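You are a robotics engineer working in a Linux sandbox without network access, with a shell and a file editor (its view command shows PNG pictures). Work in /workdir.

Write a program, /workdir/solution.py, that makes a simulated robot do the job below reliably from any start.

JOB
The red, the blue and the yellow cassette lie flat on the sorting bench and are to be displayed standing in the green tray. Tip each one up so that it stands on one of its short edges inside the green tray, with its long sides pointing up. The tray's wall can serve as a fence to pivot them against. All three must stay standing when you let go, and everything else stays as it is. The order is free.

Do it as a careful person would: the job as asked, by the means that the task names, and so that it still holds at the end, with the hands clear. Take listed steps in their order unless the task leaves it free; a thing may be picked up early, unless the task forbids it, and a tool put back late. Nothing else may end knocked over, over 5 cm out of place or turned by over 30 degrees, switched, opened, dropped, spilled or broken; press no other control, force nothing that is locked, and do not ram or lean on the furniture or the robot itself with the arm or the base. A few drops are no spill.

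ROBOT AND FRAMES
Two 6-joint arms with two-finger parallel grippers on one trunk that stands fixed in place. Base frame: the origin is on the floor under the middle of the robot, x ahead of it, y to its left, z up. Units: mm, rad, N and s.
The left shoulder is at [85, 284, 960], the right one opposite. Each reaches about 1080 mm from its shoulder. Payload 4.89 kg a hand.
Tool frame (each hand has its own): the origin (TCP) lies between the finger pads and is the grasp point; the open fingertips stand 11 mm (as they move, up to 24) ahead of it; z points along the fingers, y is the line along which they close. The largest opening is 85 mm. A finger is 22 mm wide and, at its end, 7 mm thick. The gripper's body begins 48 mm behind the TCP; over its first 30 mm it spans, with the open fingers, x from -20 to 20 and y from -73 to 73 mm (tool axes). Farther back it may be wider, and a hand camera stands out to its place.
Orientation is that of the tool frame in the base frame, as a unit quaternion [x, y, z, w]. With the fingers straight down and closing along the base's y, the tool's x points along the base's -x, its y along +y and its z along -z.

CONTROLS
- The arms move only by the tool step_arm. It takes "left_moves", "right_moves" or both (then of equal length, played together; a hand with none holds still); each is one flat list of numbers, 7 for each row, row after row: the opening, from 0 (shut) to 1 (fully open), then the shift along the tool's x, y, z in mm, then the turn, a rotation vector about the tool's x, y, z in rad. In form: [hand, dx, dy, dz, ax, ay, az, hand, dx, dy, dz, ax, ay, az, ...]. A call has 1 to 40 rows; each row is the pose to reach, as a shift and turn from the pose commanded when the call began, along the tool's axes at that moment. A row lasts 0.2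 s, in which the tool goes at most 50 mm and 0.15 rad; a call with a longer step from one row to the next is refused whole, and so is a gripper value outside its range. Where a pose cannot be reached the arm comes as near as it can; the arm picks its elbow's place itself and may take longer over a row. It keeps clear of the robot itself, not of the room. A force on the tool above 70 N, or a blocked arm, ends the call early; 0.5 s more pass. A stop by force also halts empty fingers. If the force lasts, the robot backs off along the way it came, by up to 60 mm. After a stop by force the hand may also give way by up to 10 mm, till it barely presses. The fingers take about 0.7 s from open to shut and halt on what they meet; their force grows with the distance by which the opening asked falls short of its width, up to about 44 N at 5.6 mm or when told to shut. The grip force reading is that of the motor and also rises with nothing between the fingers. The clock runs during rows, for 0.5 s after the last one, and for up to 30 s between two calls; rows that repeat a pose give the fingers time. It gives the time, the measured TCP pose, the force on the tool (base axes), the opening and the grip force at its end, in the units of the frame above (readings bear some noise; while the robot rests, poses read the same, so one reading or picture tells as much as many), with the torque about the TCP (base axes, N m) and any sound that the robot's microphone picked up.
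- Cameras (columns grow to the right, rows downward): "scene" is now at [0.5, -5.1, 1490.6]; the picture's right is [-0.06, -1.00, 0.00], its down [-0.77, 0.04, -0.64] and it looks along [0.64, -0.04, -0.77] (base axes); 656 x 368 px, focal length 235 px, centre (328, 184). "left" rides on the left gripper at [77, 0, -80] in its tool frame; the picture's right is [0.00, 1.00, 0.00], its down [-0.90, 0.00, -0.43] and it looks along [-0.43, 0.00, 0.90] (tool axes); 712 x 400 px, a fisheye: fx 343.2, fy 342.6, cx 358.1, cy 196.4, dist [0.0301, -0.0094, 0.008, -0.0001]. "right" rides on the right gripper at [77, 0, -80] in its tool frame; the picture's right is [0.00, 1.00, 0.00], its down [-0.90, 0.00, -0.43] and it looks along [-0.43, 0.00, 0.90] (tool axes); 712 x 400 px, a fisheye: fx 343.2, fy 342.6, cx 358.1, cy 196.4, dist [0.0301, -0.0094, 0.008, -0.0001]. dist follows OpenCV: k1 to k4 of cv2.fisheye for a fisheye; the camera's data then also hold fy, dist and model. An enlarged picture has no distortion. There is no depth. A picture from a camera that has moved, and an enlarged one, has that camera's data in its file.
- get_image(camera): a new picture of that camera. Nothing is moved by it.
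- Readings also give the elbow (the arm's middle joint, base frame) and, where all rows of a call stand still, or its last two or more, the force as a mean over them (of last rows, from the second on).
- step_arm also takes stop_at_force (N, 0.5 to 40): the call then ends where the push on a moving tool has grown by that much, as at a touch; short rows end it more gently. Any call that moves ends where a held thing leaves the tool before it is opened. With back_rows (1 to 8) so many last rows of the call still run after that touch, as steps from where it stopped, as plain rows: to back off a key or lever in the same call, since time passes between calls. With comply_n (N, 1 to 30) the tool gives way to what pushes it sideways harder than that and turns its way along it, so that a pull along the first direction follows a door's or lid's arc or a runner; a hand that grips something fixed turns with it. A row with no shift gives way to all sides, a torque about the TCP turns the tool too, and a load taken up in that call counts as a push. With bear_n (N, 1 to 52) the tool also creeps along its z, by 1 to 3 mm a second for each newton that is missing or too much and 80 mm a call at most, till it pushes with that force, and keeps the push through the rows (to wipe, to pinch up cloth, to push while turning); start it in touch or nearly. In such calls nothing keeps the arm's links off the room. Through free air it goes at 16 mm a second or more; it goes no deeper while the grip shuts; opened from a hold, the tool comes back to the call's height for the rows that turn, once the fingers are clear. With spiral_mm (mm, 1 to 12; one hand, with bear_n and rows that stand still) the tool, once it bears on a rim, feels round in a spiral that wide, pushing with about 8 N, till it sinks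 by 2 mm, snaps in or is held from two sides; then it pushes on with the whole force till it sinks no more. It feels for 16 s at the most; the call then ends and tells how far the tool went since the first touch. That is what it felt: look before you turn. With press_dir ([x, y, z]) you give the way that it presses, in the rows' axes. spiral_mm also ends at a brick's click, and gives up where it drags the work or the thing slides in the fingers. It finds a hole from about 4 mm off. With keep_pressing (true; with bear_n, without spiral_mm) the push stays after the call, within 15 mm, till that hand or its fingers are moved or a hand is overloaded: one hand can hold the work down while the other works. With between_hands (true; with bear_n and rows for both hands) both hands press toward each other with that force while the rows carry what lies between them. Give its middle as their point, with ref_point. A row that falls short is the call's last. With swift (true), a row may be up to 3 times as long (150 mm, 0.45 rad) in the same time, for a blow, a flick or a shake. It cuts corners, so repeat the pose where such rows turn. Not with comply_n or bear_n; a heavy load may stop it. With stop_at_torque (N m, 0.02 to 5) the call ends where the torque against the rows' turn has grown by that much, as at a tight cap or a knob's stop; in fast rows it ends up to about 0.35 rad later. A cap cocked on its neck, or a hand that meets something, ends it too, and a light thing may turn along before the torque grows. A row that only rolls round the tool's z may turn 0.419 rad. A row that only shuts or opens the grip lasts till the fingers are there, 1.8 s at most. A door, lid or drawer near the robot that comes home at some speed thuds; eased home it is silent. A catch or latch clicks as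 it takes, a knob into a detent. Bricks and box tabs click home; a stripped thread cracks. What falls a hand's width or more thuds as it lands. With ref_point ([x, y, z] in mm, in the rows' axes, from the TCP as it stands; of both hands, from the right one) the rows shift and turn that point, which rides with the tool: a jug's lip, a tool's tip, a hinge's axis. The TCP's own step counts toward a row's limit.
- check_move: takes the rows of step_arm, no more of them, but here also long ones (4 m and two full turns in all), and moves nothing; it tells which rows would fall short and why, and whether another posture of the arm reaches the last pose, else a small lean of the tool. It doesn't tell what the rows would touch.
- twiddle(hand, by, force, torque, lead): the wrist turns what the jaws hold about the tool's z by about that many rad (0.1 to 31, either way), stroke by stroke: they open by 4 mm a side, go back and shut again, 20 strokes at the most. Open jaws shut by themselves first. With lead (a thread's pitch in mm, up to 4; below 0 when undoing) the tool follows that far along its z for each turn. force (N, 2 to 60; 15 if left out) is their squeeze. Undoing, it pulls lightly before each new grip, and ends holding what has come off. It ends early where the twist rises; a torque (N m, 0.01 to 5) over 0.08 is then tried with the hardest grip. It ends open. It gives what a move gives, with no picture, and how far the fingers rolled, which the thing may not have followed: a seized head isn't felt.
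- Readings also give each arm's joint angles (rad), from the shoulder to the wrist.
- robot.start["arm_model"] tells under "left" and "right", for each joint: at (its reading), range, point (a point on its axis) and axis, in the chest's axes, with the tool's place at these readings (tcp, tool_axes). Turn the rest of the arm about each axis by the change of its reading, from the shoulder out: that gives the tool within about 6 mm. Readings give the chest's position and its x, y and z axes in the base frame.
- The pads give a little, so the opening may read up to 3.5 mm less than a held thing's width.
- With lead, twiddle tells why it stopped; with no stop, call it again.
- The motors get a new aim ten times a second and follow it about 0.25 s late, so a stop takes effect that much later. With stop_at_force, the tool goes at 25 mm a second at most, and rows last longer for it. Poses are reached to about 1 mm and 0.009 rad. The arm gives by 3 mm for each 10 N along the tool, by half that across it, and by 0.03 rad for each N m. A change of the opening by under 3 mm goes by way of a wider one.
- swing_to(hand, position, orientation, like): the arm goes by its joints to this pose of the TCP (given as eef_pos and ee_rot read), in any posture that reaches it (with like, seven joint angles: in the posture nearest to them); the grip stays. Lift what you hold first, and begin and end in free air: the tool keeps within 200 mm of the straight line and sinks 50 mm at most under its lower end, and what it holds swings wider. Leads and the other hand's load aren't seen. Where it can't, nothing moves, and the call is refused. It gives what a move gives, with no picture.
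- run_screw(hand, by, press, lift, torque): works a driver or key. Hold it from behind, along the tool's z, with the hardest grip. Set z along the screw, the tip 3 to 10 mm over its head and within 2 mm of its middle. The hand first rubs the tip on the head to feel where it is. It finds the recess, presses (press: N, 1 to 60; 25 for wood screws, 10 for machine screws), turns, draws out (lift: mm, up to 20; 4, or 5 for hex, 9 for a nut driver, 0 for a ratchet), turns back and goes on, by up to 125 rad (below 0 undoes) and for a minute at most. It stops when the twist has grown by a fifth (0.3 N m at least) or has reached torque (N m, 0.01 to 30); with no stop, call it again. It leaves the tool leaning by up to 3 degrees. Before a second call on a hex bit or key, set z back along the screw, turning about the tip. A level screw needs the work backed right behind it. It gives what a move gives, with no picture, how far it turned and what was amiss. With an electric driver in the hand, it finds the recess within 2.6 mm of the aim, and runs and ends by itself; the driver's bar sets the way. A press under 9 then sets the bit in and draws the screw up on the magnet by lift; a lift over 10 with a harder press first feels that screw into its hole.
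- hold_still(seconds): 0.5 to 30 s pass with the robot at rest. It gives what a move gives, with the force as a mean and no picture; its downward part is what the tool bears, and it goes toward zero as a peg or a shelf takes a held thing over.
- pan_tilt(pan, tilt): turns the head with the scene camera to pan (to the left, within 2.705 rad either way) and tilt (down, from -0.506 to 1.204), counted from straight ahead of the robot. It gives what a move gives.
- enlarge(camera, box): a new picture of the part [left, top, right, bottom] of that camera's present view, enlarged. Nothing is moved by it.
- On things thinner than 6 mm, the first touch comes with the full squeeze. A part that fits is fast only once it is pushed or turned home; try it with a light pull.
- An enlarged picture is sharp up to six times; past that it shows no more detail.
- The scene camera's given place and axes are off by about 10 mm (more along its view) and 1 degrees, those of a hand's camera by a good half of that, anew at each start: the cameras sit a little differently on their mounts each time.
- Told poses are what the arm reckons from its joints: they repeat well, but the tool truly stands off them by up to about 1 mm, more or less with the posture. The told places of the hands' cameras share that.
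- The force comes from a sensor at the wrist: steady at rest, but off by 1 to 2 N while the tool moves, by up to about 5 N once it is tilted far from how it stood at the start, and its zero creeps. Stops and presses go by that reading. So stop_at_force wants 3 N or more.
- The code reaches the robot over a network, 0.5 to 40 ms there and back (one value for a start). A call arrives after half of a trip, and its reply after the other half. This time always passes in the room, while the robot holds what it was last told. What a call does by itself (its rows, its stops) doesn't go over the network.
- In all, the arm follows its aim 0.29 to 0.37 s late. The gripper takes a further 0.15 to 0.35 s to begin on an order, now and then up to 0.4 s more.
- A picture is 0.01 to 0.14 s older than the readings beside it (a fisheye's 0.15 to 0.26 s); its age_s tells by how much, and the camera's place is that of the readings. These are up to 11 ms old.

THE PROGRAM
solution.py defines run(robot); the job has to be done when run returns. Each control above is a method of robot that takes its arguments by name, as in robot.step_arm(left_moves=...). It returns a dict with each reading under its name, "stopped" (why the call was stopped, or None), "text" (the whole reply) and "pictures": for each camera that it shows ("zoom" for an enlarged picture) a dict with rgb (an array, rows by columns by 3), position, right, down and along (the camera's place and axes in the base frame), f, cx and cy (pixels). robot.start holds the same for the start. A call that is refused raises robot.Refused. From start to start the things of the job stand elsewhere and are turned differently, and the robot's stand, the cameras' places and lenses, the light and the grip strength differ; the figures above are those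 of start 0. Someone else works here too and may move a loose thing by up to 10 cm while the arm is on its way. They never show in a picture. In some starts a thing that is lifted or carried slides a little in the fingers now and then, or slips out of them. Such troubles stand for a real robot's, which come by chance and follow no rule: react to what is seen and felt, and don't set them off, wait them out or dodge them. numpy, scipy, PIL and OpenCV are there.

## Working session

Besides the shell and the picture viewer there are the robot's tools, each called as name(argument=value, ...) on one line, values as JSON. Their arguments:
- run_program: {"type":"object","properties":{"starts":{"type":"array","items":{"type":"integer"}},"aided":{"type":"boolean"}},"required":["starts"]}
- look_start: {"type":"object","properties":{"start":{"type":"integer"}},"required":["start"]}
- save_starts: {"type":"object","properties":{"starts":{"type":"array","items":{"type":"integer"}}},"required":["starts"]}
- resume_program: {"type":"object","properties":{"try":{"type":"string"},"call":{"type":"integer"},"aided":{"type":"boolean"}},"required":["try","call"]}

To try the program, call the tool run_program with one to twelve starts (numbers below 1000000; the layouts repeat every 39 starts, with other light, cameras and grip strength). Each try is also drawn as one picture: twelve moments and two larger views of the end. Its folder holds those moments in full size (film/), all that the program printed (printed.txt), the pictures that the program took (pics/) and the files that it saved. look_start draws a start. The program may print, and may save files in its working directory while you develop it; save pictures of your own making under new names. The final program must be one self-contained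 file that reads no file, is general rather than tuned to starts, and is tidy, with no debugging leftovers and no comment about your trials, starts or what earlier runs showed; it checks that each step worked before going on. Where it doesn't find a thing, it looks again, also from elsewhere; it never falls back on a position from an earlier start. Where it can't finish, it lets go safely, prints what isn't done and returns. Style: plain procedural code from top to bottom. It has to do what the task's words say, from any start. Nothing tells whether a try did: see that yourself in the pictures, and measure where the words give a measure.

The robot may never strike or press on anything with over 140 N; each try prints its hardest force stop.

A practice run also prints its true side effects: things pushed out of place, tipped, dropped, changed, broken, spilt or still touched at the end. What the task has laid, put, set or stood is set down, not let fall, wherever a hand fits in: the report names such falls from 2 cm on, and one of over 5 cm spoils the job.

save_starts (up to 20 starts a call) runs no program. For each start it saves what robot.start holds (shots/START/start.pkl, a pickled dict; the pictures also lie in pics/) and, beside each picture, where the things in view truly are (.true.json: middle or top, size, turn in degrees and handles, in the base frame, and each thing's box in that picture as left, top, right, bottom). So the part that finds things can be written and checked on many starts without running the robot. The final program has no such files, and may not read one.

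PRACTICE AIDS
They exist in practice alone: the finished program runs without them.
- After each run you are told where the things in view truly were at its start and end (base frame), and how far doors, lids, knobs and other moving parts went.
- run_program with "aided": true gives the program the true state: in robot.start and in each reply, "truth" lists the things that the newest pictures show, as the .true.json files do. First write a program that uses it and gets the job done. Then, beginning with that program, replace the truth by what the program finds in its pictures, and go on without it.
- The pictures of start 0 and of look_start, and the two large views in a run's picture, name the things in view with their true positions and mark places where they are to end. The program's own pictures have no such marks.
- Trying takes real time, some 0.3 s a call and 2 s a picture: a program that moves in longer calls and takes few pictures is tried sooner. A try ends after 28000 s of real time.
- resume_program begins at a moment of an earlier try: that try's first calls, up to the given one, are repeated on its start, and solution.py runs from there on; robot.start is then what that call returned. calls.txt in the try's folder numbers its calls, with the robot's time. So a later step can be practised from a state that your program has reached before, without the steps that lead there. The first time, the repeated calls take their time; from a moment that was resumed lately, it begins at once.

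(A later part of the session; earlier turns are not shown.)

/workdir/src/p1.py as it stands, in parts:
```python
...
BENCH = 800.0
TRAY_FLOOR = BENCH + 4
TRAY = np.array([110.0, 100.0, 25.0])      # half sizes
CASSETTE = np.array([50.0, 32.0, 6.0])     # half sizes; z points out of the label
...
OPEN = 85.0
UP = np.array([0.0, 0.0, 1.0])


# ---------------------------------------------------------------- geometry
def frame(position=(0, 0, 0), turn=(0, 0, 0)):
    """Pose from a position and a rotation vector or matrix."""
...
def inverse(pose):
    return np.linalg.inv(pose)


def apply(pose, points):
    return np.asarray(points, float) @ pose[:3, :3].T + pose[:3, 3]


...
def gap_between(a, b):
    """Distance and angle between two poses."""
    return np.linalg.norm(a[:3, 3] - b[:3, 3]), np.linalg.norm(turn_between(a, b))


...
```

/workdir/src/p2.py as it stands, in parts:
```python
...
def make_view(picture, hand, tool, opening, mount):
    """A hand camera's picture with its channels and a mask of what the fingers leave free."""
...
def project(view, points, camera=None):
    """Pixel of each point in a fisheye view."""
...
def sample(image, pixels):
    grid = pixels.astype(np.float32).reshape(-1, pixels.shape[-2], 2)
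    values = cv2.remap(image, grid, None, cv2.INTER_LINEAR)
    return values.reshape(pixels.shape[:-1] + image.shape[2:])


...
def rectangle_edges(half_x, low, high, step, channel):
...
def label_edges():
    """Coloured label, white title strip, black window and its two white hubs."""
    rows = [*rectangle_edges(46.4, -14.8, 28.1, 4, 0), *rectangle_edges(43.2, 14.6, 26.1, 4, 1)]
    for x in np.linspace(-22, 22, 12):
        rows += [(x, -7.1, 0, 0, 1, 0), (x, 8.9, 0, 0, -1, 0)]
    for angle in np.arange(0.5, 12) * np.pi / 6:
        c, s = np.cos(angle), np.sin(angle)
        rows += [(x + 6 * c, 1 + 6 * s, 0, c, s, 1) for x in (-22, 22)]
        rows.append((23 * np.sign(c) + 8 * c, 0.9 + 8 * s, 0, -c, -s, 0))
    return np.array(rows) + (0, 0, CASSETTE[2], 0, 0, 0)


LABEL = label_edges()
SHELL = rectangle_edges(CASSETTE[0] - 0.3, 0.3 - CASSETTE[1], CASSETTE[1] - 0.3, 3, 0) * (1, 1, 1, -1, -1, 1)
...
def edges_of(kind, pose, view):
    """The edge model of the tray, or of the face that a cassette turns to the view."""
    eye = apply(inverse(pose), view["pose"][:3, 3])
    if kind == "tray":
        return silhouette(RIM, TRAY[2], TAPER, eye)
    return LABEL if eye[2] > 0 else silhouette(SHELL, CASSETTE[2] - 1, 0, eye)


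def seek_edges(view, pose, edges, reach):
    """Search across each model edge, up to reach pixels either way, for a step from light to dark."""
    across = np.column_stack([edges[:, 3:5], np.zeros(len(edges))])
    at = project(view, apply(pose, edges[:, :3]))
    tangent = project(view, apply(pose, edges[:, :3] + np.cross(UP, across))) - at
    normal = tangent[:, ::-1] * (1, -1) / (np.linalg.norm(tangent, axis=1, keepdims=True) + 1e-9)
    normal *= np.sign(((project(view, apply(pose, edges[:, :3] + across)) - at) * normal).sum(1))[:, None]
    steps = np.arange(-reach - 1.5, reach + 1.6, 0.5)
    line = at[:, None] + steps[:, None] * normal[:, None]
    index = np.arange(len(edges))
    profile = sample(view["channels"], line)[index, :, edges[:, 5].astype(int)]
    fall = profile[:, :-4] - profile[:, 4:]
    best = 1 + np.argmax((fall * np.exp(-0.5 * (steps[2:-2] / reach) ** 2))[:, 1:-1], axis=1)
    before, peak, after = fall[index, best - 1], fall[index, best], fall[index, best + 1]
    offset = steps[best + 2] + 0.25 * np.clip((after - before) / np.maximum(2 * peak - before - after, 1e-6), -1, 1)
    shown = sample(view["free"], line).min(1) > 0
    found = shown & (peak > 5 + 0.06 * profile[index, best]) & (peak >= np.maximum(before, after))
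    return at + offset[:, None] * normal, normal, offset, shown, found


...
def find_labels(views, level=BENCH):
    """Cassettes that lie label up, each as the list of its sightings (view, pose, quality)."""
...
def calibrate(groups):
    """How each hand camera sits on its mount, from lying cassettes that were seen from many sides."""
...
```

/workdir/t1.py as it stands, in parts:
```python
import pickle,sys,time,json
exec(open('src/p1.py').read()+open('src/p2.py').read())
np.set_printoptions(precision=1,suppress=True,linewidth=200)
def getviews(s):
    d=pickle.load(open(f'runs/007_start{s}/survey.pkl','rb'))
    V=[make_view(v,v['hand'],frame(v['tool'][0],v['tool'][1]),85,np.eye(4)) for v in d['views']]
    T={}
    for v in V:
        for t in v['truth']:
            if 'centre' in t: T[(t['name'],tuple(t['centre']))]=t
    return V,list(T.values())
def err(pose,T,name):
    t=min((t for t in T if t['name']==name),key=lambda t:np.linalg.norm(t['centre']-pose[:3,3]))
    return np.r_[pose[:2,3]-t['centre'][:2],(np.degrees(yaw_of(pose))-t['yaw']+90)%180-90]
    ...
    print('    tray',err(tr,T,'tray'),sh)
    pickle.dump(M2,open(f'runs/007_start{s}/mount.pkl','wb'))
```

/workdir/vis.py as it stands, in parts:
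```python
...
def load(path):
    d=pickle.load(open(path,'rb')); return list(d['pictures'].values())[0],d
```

```bash
cd /workdir && cat > t3.py <<'E'
from t1 import *
import t1
rows=[]
for s in (0,3,4,8,10,20,21,30,31,37):
    V,T=getviews(s); M=pickle.load(open(f'runs/007_start{s}/mount.pkl','rb'))
    t=[t for t in T if t['name']=='tray'][0]; P=frame(t['centre'],UP*np.radians(t['yaw']))
    for v in V:
        v['pose']=v['told']@M[v['hand']]
        e=edges_of('tray',P,v); px,n,off,shown,found=seek_edges(v,P,e,10)
        d=np.linalg.norm(apply(P,e[:,:3])-v['pose'][:3,3],axis=1)
        eye=apply(inverse(P),v['pose'][:3,3])
        ang=np.degrees(np.arctan2(((eye[:2]-e[:,:2])*e[:,3:5]).sum(1),eye[2]))
        rows+=[(abs(a[3]),a[2],g,o*dd/343) for a,o,dd,f,g in zip(e,off,d,found,ang) if f]
rows=np.array(rows)
for ax in (0,1):
    for lo in range(-60,60,10):
        r=rows[(rows[:,0]==ax)&(rows[:,2]>=lo)&(rows[:,2]<lo+10)]
        if len(r)>20: print(ax,lo,len(r),np.percentile(r[:,3],[15,50,85]))
E
python3 t3.py
cat > t4.py <<'E'
from t1 import *
import t1
for gam in (1,1.6,2.2):
  out=[]
  for s in (0,4,8,31):
    V,T=getviews(s)
    for v in V:
        lin=cv2.GaussianBlur(((v['rgb']/255.)**gam*255).astype(np.float32),(0,0),0.7)
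        v['channels'][...,0]=lin.max(-1); v['channels'][...,1]=lin.min(-1)
    S=[v for v in V if v['kind']!='cal']
    G=find_labels(S); C=find_labels([v for v in V if v['kind']=='cal']); M=calibrate(G)
    o=[]
    for g in C:
        for v,p,q in g:
            if gap_between(p,v['tool'])[0]>200: continue
            p=v['told']@M[v['hand']]@inverse(v['told'])@p
            o.append(np.r_[err(p,T,'cassette')[:2],p[2,3]-806,q*10])
    print(gam,s,sum(map(len,G)),len(o),np.mean(o,0),np.std(o,0))
E
python3 t4.py
```

```text
0 -60 203 [-0.5  1.7  4.9]
0 -50 583 [2.  3.4 4.9]
0 -40 898 [1.6 3.3 4.8]
0 -30 722 [1.6 3.2 4.8]
0 -20 422 [2.7 4.1 5.4]
0 -10 752 [2.5 4.  5.5]
0 0 1075 [-0.9  2.5  6.5]
0 10 886 [-7.5 -4.3 -1.1]
0 20 252 [-13.1  -8.6  -3.2]
0 30 113 [-11.4  -5.6  -3.5]
0 40 94 [-10.9  -6.1  -4.2]
1 -60 496 [1.5 2.8 4.2]
1 -50 787 [1.7 3.1 4.6]
1 -40 694 [1.9 3.3 5.2]
1 -30 487 [2.4 3.4 4.3]
1 -20 391 [1.7 3.1 5.3]
1 -10 372 [2.2 3.4 5.2]
1 0 437 [-0.4  3.   6.5]
1 10 542 [-6.4 -2.7 -0.5]
1 20 277 [-10.2  -6.   -3.2]
1 30 432 [-7.9 -4.7 -2.9]
1 40 339 [-11.   -6.1  -3.7]
1 50 102 [-16.1 -13.1  -7.7]
1 0 21 5 [ 1.1  1.  -4.2  8.2] [1.4 1.2 1.3 0.6]
1 4 18 5 [-1.   1.3 -4.6  7.2] [1.  0.3 0.6 1. ]
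1 8 22 4 [-0.4  0.2 -4.9  7.5] [0.5 1.  0.7 1.3]
1 31 21 6 [ 1.3  0.5 -4.9  8.1] [0.7 1.3 1.2 0.3]
1.6 0 22 5 [ 1.2  0.6 -4.   7.4] [1.5 1.2 1.7 0.9]
1.6 4 19 4 [-1.1  1.4 -5.5  7.3] [1.2 0.3 0.5 0.8]
1.6 8 22 4 [-0.4  0.1 -5.1  7.4] [0.5 1.  0.7 1. ]
1.6 31 21 6 [ 1.3  0.6 -5.6  7.7] [0.6 1.4 1.2 0.3]
2.2 0 22 5 [ 1.2  0.9 -5.6  7.1] [1.3 1.3 1.2 0.6]
2.2 4 19 3 [-1.8  1.3 -6.2  7. ] [0.5 0.3 0.6 0.7]
2.2 8 22 4 [-0.3  0.2 -6.   7. ] [0.5 1.  0.6 0.8]
2.2 31 21 6 [ 1.5  0.6 -6.1  7.6] [0.8 1.6 1.3 0.4]
```

```bash
cd /workdir && cat > t5.py <<'E'
from t1 import *
import t1
acc=[]
X,Y=np.meshgrid(np.arange(-56,56,.125),np.arange(38,-38,-.125))
for s in (0,3,4,8,10,20,21,30,31,37):
    V,T=getviews(s); M=calibrate(find_labels([v for v in V if v['kind']!='cal']))
    for g in find_labels([v for v in V if v['kind']=='cal']):
        for v,p,q in g:
            if gap_between(p,v['tool'])[0]>200 or q<0.7: continue
            # label plane held at its true height
            w=dict(v,pose=v['told']@M[v['hand']]); p2=w['pose']@inverse(v['told'])@p
            eye=w['pose'][:3,3]; top=apply(p2,(0,0,6)); k=(812-eye[2])/(top[2]-eye[2])
            im=sample(v['channels'],project(v,apply(p,np.dstack([X,Y,X*0+6]))))
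            acc.append((k,im))
print(np.mean([a[0] for a in acc]),np.std([a[0] for a in acc]),len(acc))
im=np.median([a[1] for a in acc],0)
def edges(prof,ax):
    g=np.gradient(ndimage.gaussian_filter1d(prof,2)); from scipy.signal import find_peaks
    pk,_=find_peaks(abs(g),height=1.2); return [(round(float(ax[i]),2),int(np.sign(g[i]))) for i in pk]
x,y=X[0],Y[:,0]
row=lambda a,b:(y>a)&(y<b); col=lambda a,b:(x>a)&(x<b)
print('x label',edges(im[row(-13,-9)][...,0].mean(0),x))
print('x strip',edges(im[row(16,24)][...,1].mean(0),x))
print('x mid0',edges(im[row(0.3,1.7)][...,0].mean(0),x))
print('x mid1',edges(im[row(0.3,1.7)][...,1].mean(0),x))
print('y 0',edges(im[:,col(-10,10)][...,0].mean(1),y))
print('y 0b',edges(im[:,col(34,41)][...,0].mean(1),y))
print('y 1',edges(im[:,col(34,41)][...,1].mean(1),y))
print('y hub',edges(im[:,col(21.3,22.7)][...,1].mean(1),y))
E
python3 t5.py
```

```text
0.9814445378145765 0.005241542606018627 28
x label [(-50.25, -1), (-49.38, -1), (-46.62, 1), (-46.0, 1), (46.25, -1), (49.75, 1), (50.75, 1)]
x strip [(-50.62, -1), (-43.25, 1), (-23.62, -1), (-21.75, 1), (-18.62, -1), (-15.75, -1), (-12.88, -1), (-11.0, 1), (-6.88, 1), (-2.75, 1), (0.12, -1), (1.88, 1), (11.62, -1), (23.25, 1), (43.62, -1), (48.5, -1), (50.38, 1)]
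x mid0 [(-50.38, -1), (-49.62, -1), (-46.0, 1), (-30.62, -1), (-28.0, 1), (-16.12, -1), (16.0, 1), (28.0, -1), (30.88, 1), (46.38, -1), (50.0, 1), (50.88, 1)]
x mid1 [(-50.38, -1), (-49.88, -1), (-30.75, -1), (-27.88, 1), (-15.88, -1), (16.12, 1), (28.12, -1), (30.88, 1), (46.12, -1), (48.38, -1), (50.38, 1)]
y 0 [(32.25, -1), (28.12, 1), (26.62, 1), (21.88, -1), (18.75, 1), (14.5, -1), (8.88, -1), (-7.12, 1), (-15.12, -1), (-32.38, 1)]
y 0b [(32.38, -1), (27.62, 1), (26.25, 1), (14.25, -1), (-14.5, -1), (-30.38, -1), (-32.5, 1)]
y 1 [(32.12, -1), (26.12, 1), (14.25, -1), (-14.62, -1), (-30.75, -1), (-32.5, 1)]
y hub [(32.38, -1), (30.12, 1), (26.0, 1), (22.25, -1), (19.0, 1), (14.25, -1), (9.12, -1), (7.12, 1), (-4.62, -1), (-7.12, 1), (-31.38, -1), (-32.62, 1)]
```

```bash
cd /workdir && python3 - <<'E'
s=open('src/p2.py').read().replace('TAPER=3\n','')
s=s.replace('''    rows = [*rectangle_edges(46.4, -14.8, 28.1, 4, 0), *rectangle_edges(43.2, 14.6, 26.1, 4, 1)]
    for x in np.linspace(-22, 22, 12):
        rows += [(x, -7.1, 0, 0, 1, 0), (x, 8.9, 0, 0, -1, 0)]''','''    rows = [*rectangle_edges(45.4, -14.5, 27.5, 4, 0), *rectangle_edges(42.6, 14.0, 25.7, 4, 1)]
    for x in np.linspace(-14, 14, 9):
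        rows += [(x, -7.0, 0, 0, 1, 0), (x, 8.7, 0, 0, -1, 0)]''')
s=s.replace('''(x + 6 * c, 1 + 6 * s, 0, c, s, 1) for x in (-22, 22)]
        rows.append((23 * np.sign(c) + 8 * c, 0.9 + 8 * s, 0, -c, -s, 0))''','''(x + 5.9 * c, 0.9 + 5.9 * s, 0, c, s, 1) for x in (-21.6, 21.6)]
        rows.append((22.4 * np.sign(c) + 7.9 * c, 0.9 + 7.9 * s, 0, -c, -s, 0))''')
i=s.index('SHELL = ');j=s.index('def seek_edges')
s=s[:i]+'''SHELL = rectangle_edges(CASSETTE[0] - 0.4, 0.3 - CASSETTE[1], CASSETTE[1] - 0.3, 3, 0) * (1, 1, 1, -1, -1, 1)
RIM = rectangle_edges(TRAY[0], -TRAY[1], TRAY[1], 10, 2) + (0, 0, TRAY[2], 0, 0, 0)


def edges_of(kind, pose, view):
    """The tray's rim where it is the outline, or the face that a cassette turns to the view."""
    eye = apply(inverse(pose), view["pose"][:3, 3])
    if kind == "tray":
        return RIM[((eye[:2] - RIM[:, :2]) * RIM[:, 3:5]).sum(1) < 0]
    if eye[2] > 0:
        return LABEL
    side_shows = ((eye[:2] - SHELL[:, :2]) * SHELL[:, 3:5]).sum(1) < 0
    return SHELL + np.outer(np.where(side_shows, 1, -1) * (CASSETTE[2] - 1), (0, 0, 1, 0, 0, 0))


'''+s[j:]
s+='''
# ---------------------------------------------------------------- heights

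def stereo(first, second):
    """Depths from two views of like height, in a made-up camera that looks straight down."""
    size, focal = 640, 260.0
    eye = first["pose"][:3, 3]
    base = second["pose"][:3, 3] - eye
    length = np.linalg.norm(base)
    right = base / length
    along = (right * right[2] - UP) / np.sqrt(1 - right[2] ** 2)
    camera = frame(eye, np.column_stack([right, np.cross(along, right), along]))
    u, v = np.meshgrid(*[(np.arange(size) - size / 2) / focal] * 2)
    rays = np.dstack([u, v, np.ones_like(u)]) @ camera[:3, :3].T
    least, count = int(focal * length / (eye[2] - BENCH)) - 8, 112
    images, masks = [], []
    for view in (first, second):
        pixels = project(view, view["pose"][:3, 3] + rays)
        images.append(cv2.copyMakeBorder(sample(view["rgb"], pixels), 0, 0, least + count, 0, cv2.BORDER_CONSTANT))
        masks.append(sample(view["free"], pixels) > 0)
    matcher = cv2.StereoSGBM_create(least, count, 5, P1=600, P2=4800, disp12MaxDiff=1, uniquenessRatio=10,
                                    speckleWindowSize=60, speckleRange=1, mode=cv2.STEREO_SGBM_MODE_HH)
    shift = matcher.compute(*images)[:, least + count:] / 16.0
    depth = focal * length / np.maximum(shift, 1)
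    rows, columns = np.indices(shift.shape)
    good = (shift >= least) & masks[0] & masks[1][rows, np.maximum(columns - shift, 0).astype(int)]
    good &= masks[1][rows, np.maximum(columns - least - 8, 0)]
    return dict(camera=camera, focal=focal, depth=np.where(good, depth, np.nan).astype(np.float32),
                points=(eye + rays * depth[..., None])[good])


def raised_points(pairs):
    """Points above the bench that another pair confirms, and that no more pairs see through than confirm."""
    points = np.vstack([p["points"][p["points"][:, 2] > BENCH + 7] for p in pairs])
    agree, against = np.zeros((2, len(points)))
    for pair in pairs:
        local = apply(inverse(pair["camera"]), points)
        size = len(pair["depth"])
        u, v = np.clip(np.rint(local[:, :2] / local[:, 2:] * pair["focal"] + size / 2), 0, size - 1).astype(int).T
        beyond = pair["depth"][v, u] - local[:, 2]
        agree += abs(beyond) < 5
        against += beyond > 7
    return points[(agree >= 2) & (agree > against)]


def height_map(points):
    """Top of what stands on each cell of the bench, over the bench."""
    cells = np.rint((points[:, :2] - GRID_ORIGIN[:2]) / GRID_CELL).astype(int)
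    inside = np.all((cells >= 0) & (cells < GRID_SHAPE[:2]), axis=1)
    heights, counts = np.zeros((2, *GRID_SHAPE[:2]))
    np.maximum.at(heights, tuple(cells[inside].T), points[inside, 2] - BENCH)
    np.add.at(counts, tuple(cells[inside].T), 1)
    heights[counts < 3] = 0
    return ndimage.rank_filter(heights, -4, size=3)

'''
open('src/p2.py','w').write(s)
s=open('src/p1.py').read().replace('TRAY = np.array([110.0, 100.0, 25.0])      # half sizes','TRAY = np.array([113.4, 103.4, 25.0])      # half sizes at the rim').replace('UP = np.array([0.0, 0.0, 1.0])\n','UP = np.array([0.0, 0.0, 1.0])\nGRID_ORIGIN, GRID_CELL, GRID_SHAPE = np.array([380.0, -800.0, BENCH]), 4.0, (240, 400, 72)\n');open('src/p1.py','w').write(s)
E
python3 t1.py 0 3 4 8 10 20 21 30 31 37 | grep -v mounts | sed 's/np.float64//g'
cat > t6.py <<'E'
from t1 import *
ims=[]
for s in map(int,sys.argv[1:]):
    V,T=getviews(s); M=pickle.load(open(f'runs/007_start{s}/mount.pkl','rb'))
    V=[make_view(v,v['hand'],v['tool'],85,M[v['hand']]) for v in V if v['kind']!='cal']
    t=time.time()
    pairs=[stereo(a,b) for a,b in zip(V,V[1:]) if a['kind']==b['kind'] and a['hand']==b['hand']]
    H=height_map(raised_points(pairs)); print(time.time()-t)
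    np.save(f'runs/007_start{s}/H.npy',H)
    im=cv2.applyColorMap(np.clip(H*1.6,0,255).astype(np.uint8),cv2.COLORMAP_TURBO); im[H==0]=255
    im=cv2.resize(im,None,fx=2,fy=2,interpolation=0)
    for t in T:
        if 'size' in t:
            b=cv2.boxPoints(((t['centre'][0],t['centre'][1]),t['size'][:2],t.get('yaw',0)))
            cv2.polylines(im,[((b-GRID_ORIGIN[:2])/2+1)[:,::-1].astype(np.int32)],True,(0,0,0))
    ims.append(im[::-1,::-1])
cv2.imwrite('v/c3.png',np.vstack([np.hstack(ims[i:i+2]) for i in range(0,len(ims),2)]))
E
python3 t6.py 3 20 21 31
```

```text
0 [('rrrr', (0.88)), ('yyyyyyyyy', (0.89)), ('bbbbbbbb', (0.85))]
    [ 2.7 -0.8  1.8]0.69 [ 2.1  1.3 -1.4]0.79 [ 0.1  1.1 -0.5]0.88 [-0.5  1.3 -0.6]0.87 [-0.8  0.8 -1.1]0.73
    tray [ 0.9  1.  -0.5] 0.8480824765260553
3 [('rrrrrrrrr', (0.85)), ('bbbbbbbbbb', (0.83)), ('yyyyyy', (0.9))]
    [ 1.2 -2.5 -1.9]0.77 [-0.3 -0.  -1.7]0.59 [ 1.1 -0.4 -1.2]0.82 [-0.1  2.1  3.4]0.60
    tray [ 0.6 -0.8 -0.1] 0.8764357541779262
4 [('rrrrrrrrr', (0.83)), ('y', (0.43)), ('yyyyy', (0.91)), ('bbbb', (0.89))]
    [ 1.   1.7 -0.6]0.71 [-0.1  1.3 -0.2]0.63 [-1.3  1.7 -0.9]0.91 [-2.3  1.6 -1. ]0.76 [-2.5  0.5 -0.9]0.71
    tray [-0.9  0.8 -0.3] 0.899706622739456
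8 [('rrrrrrrrr', (0.89)), ('bbbbbb', (0.8)), ('yyyyyyy', (0.87))]
    [-0.5  1.4 -0.8]0.68 [-1.4 -0.3 -0.1]0.95 [-0.8 -0.4 -0.7]0.74 [-0.3  0.2 -0.6]0.65
    tray [-2.   0.9 -0.5] 0.9045389496867681
10 [('rrrrr', (0.87)), ('yyyyyyyyy', (0.81)), ('bbbbbb', (0.87))]
    [-3.5  1.3 -0.4]0.70 [-2.4 -1.7  0. ]0.76 [ 0.3  0.1 -0.5]0.89 [-0.8 -0.5 -0.7]0.68 [-1.2 -2.  -0.5]0.65
    tray [ 0.5 -0.7  0. ] 0.8376264470759027
20 [('rrrrrrr', (0.81)), ('bbbbbbb', (0.86)), ('yyyyy', (0.83))]
    [-1.4 -0.1  0.4]0.59 [ 0.1 -1.2 -0. ]0.90 [ 1.1 -1.5 -0.2]0.77 [ 1.1  0.  -0.2]0.71
    tray [ 0.7 -1.1 -0. ] 0.8979208416756956
21 [('rrrr', (0.87)), ('bbbbbbbbbb', (0.81)), ('yyyyyyyyy', (0.83))]
    [-1.8  2.9  2.1]0.80 [-2.2  0.2  3. ]0.57 [-0.6  0.5  2. ]0.75 [-1.5 -0.9  2.8]0.57
    tray [-0.8  0.8 -0. ] 0.8933956295980771
30 [('rrrr', (0.79)), ('r', (0.44)), ('bbbbbbbb', (0.85)), ('r', (0.59)), ('yyyyyyyy', (0.84))]
    [-1.4 -1.1  1.2]0.65 [-0.6 -1.   0.6]0.74
    tray [-0.5 -0.7  0.2] 0.8655422671085155
31 [('rrrrrrr', (0.85)), ('bbbbbbbb', (0.83)), ('yyyyy', (0.88))]
    [ 0.8 -0.4 -1.4]0.88 [ 1.4 -0.4 -1.7]0.77 [ 1.  -0.2 -1.4]0.88 [0.5 0.4 0.4]0.85 [1. 1. 0.]0.81 [ 0.6  2.6 -0.5]0.79
    tray [0.6 0.5 0.5] 0.879228700168747
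37 [('rrrrr', (0.83)), ('yyyyy', (0.87)), ('bbbbb', (0.91))]
    [-0.1  0.2 -0.6]0.65 [-0.   0.   0.9]0.59 [ 1.3 -0.5  0. ]0.85 [1.5 0.4 0.7]0.76 [1.5 1.9 0.5]0.67
    tray [0.4 0.7 0. ] 0.8819907916821096
6.247864246368408
9.028546333312988
6.644406318664551
5.471745014190674
```

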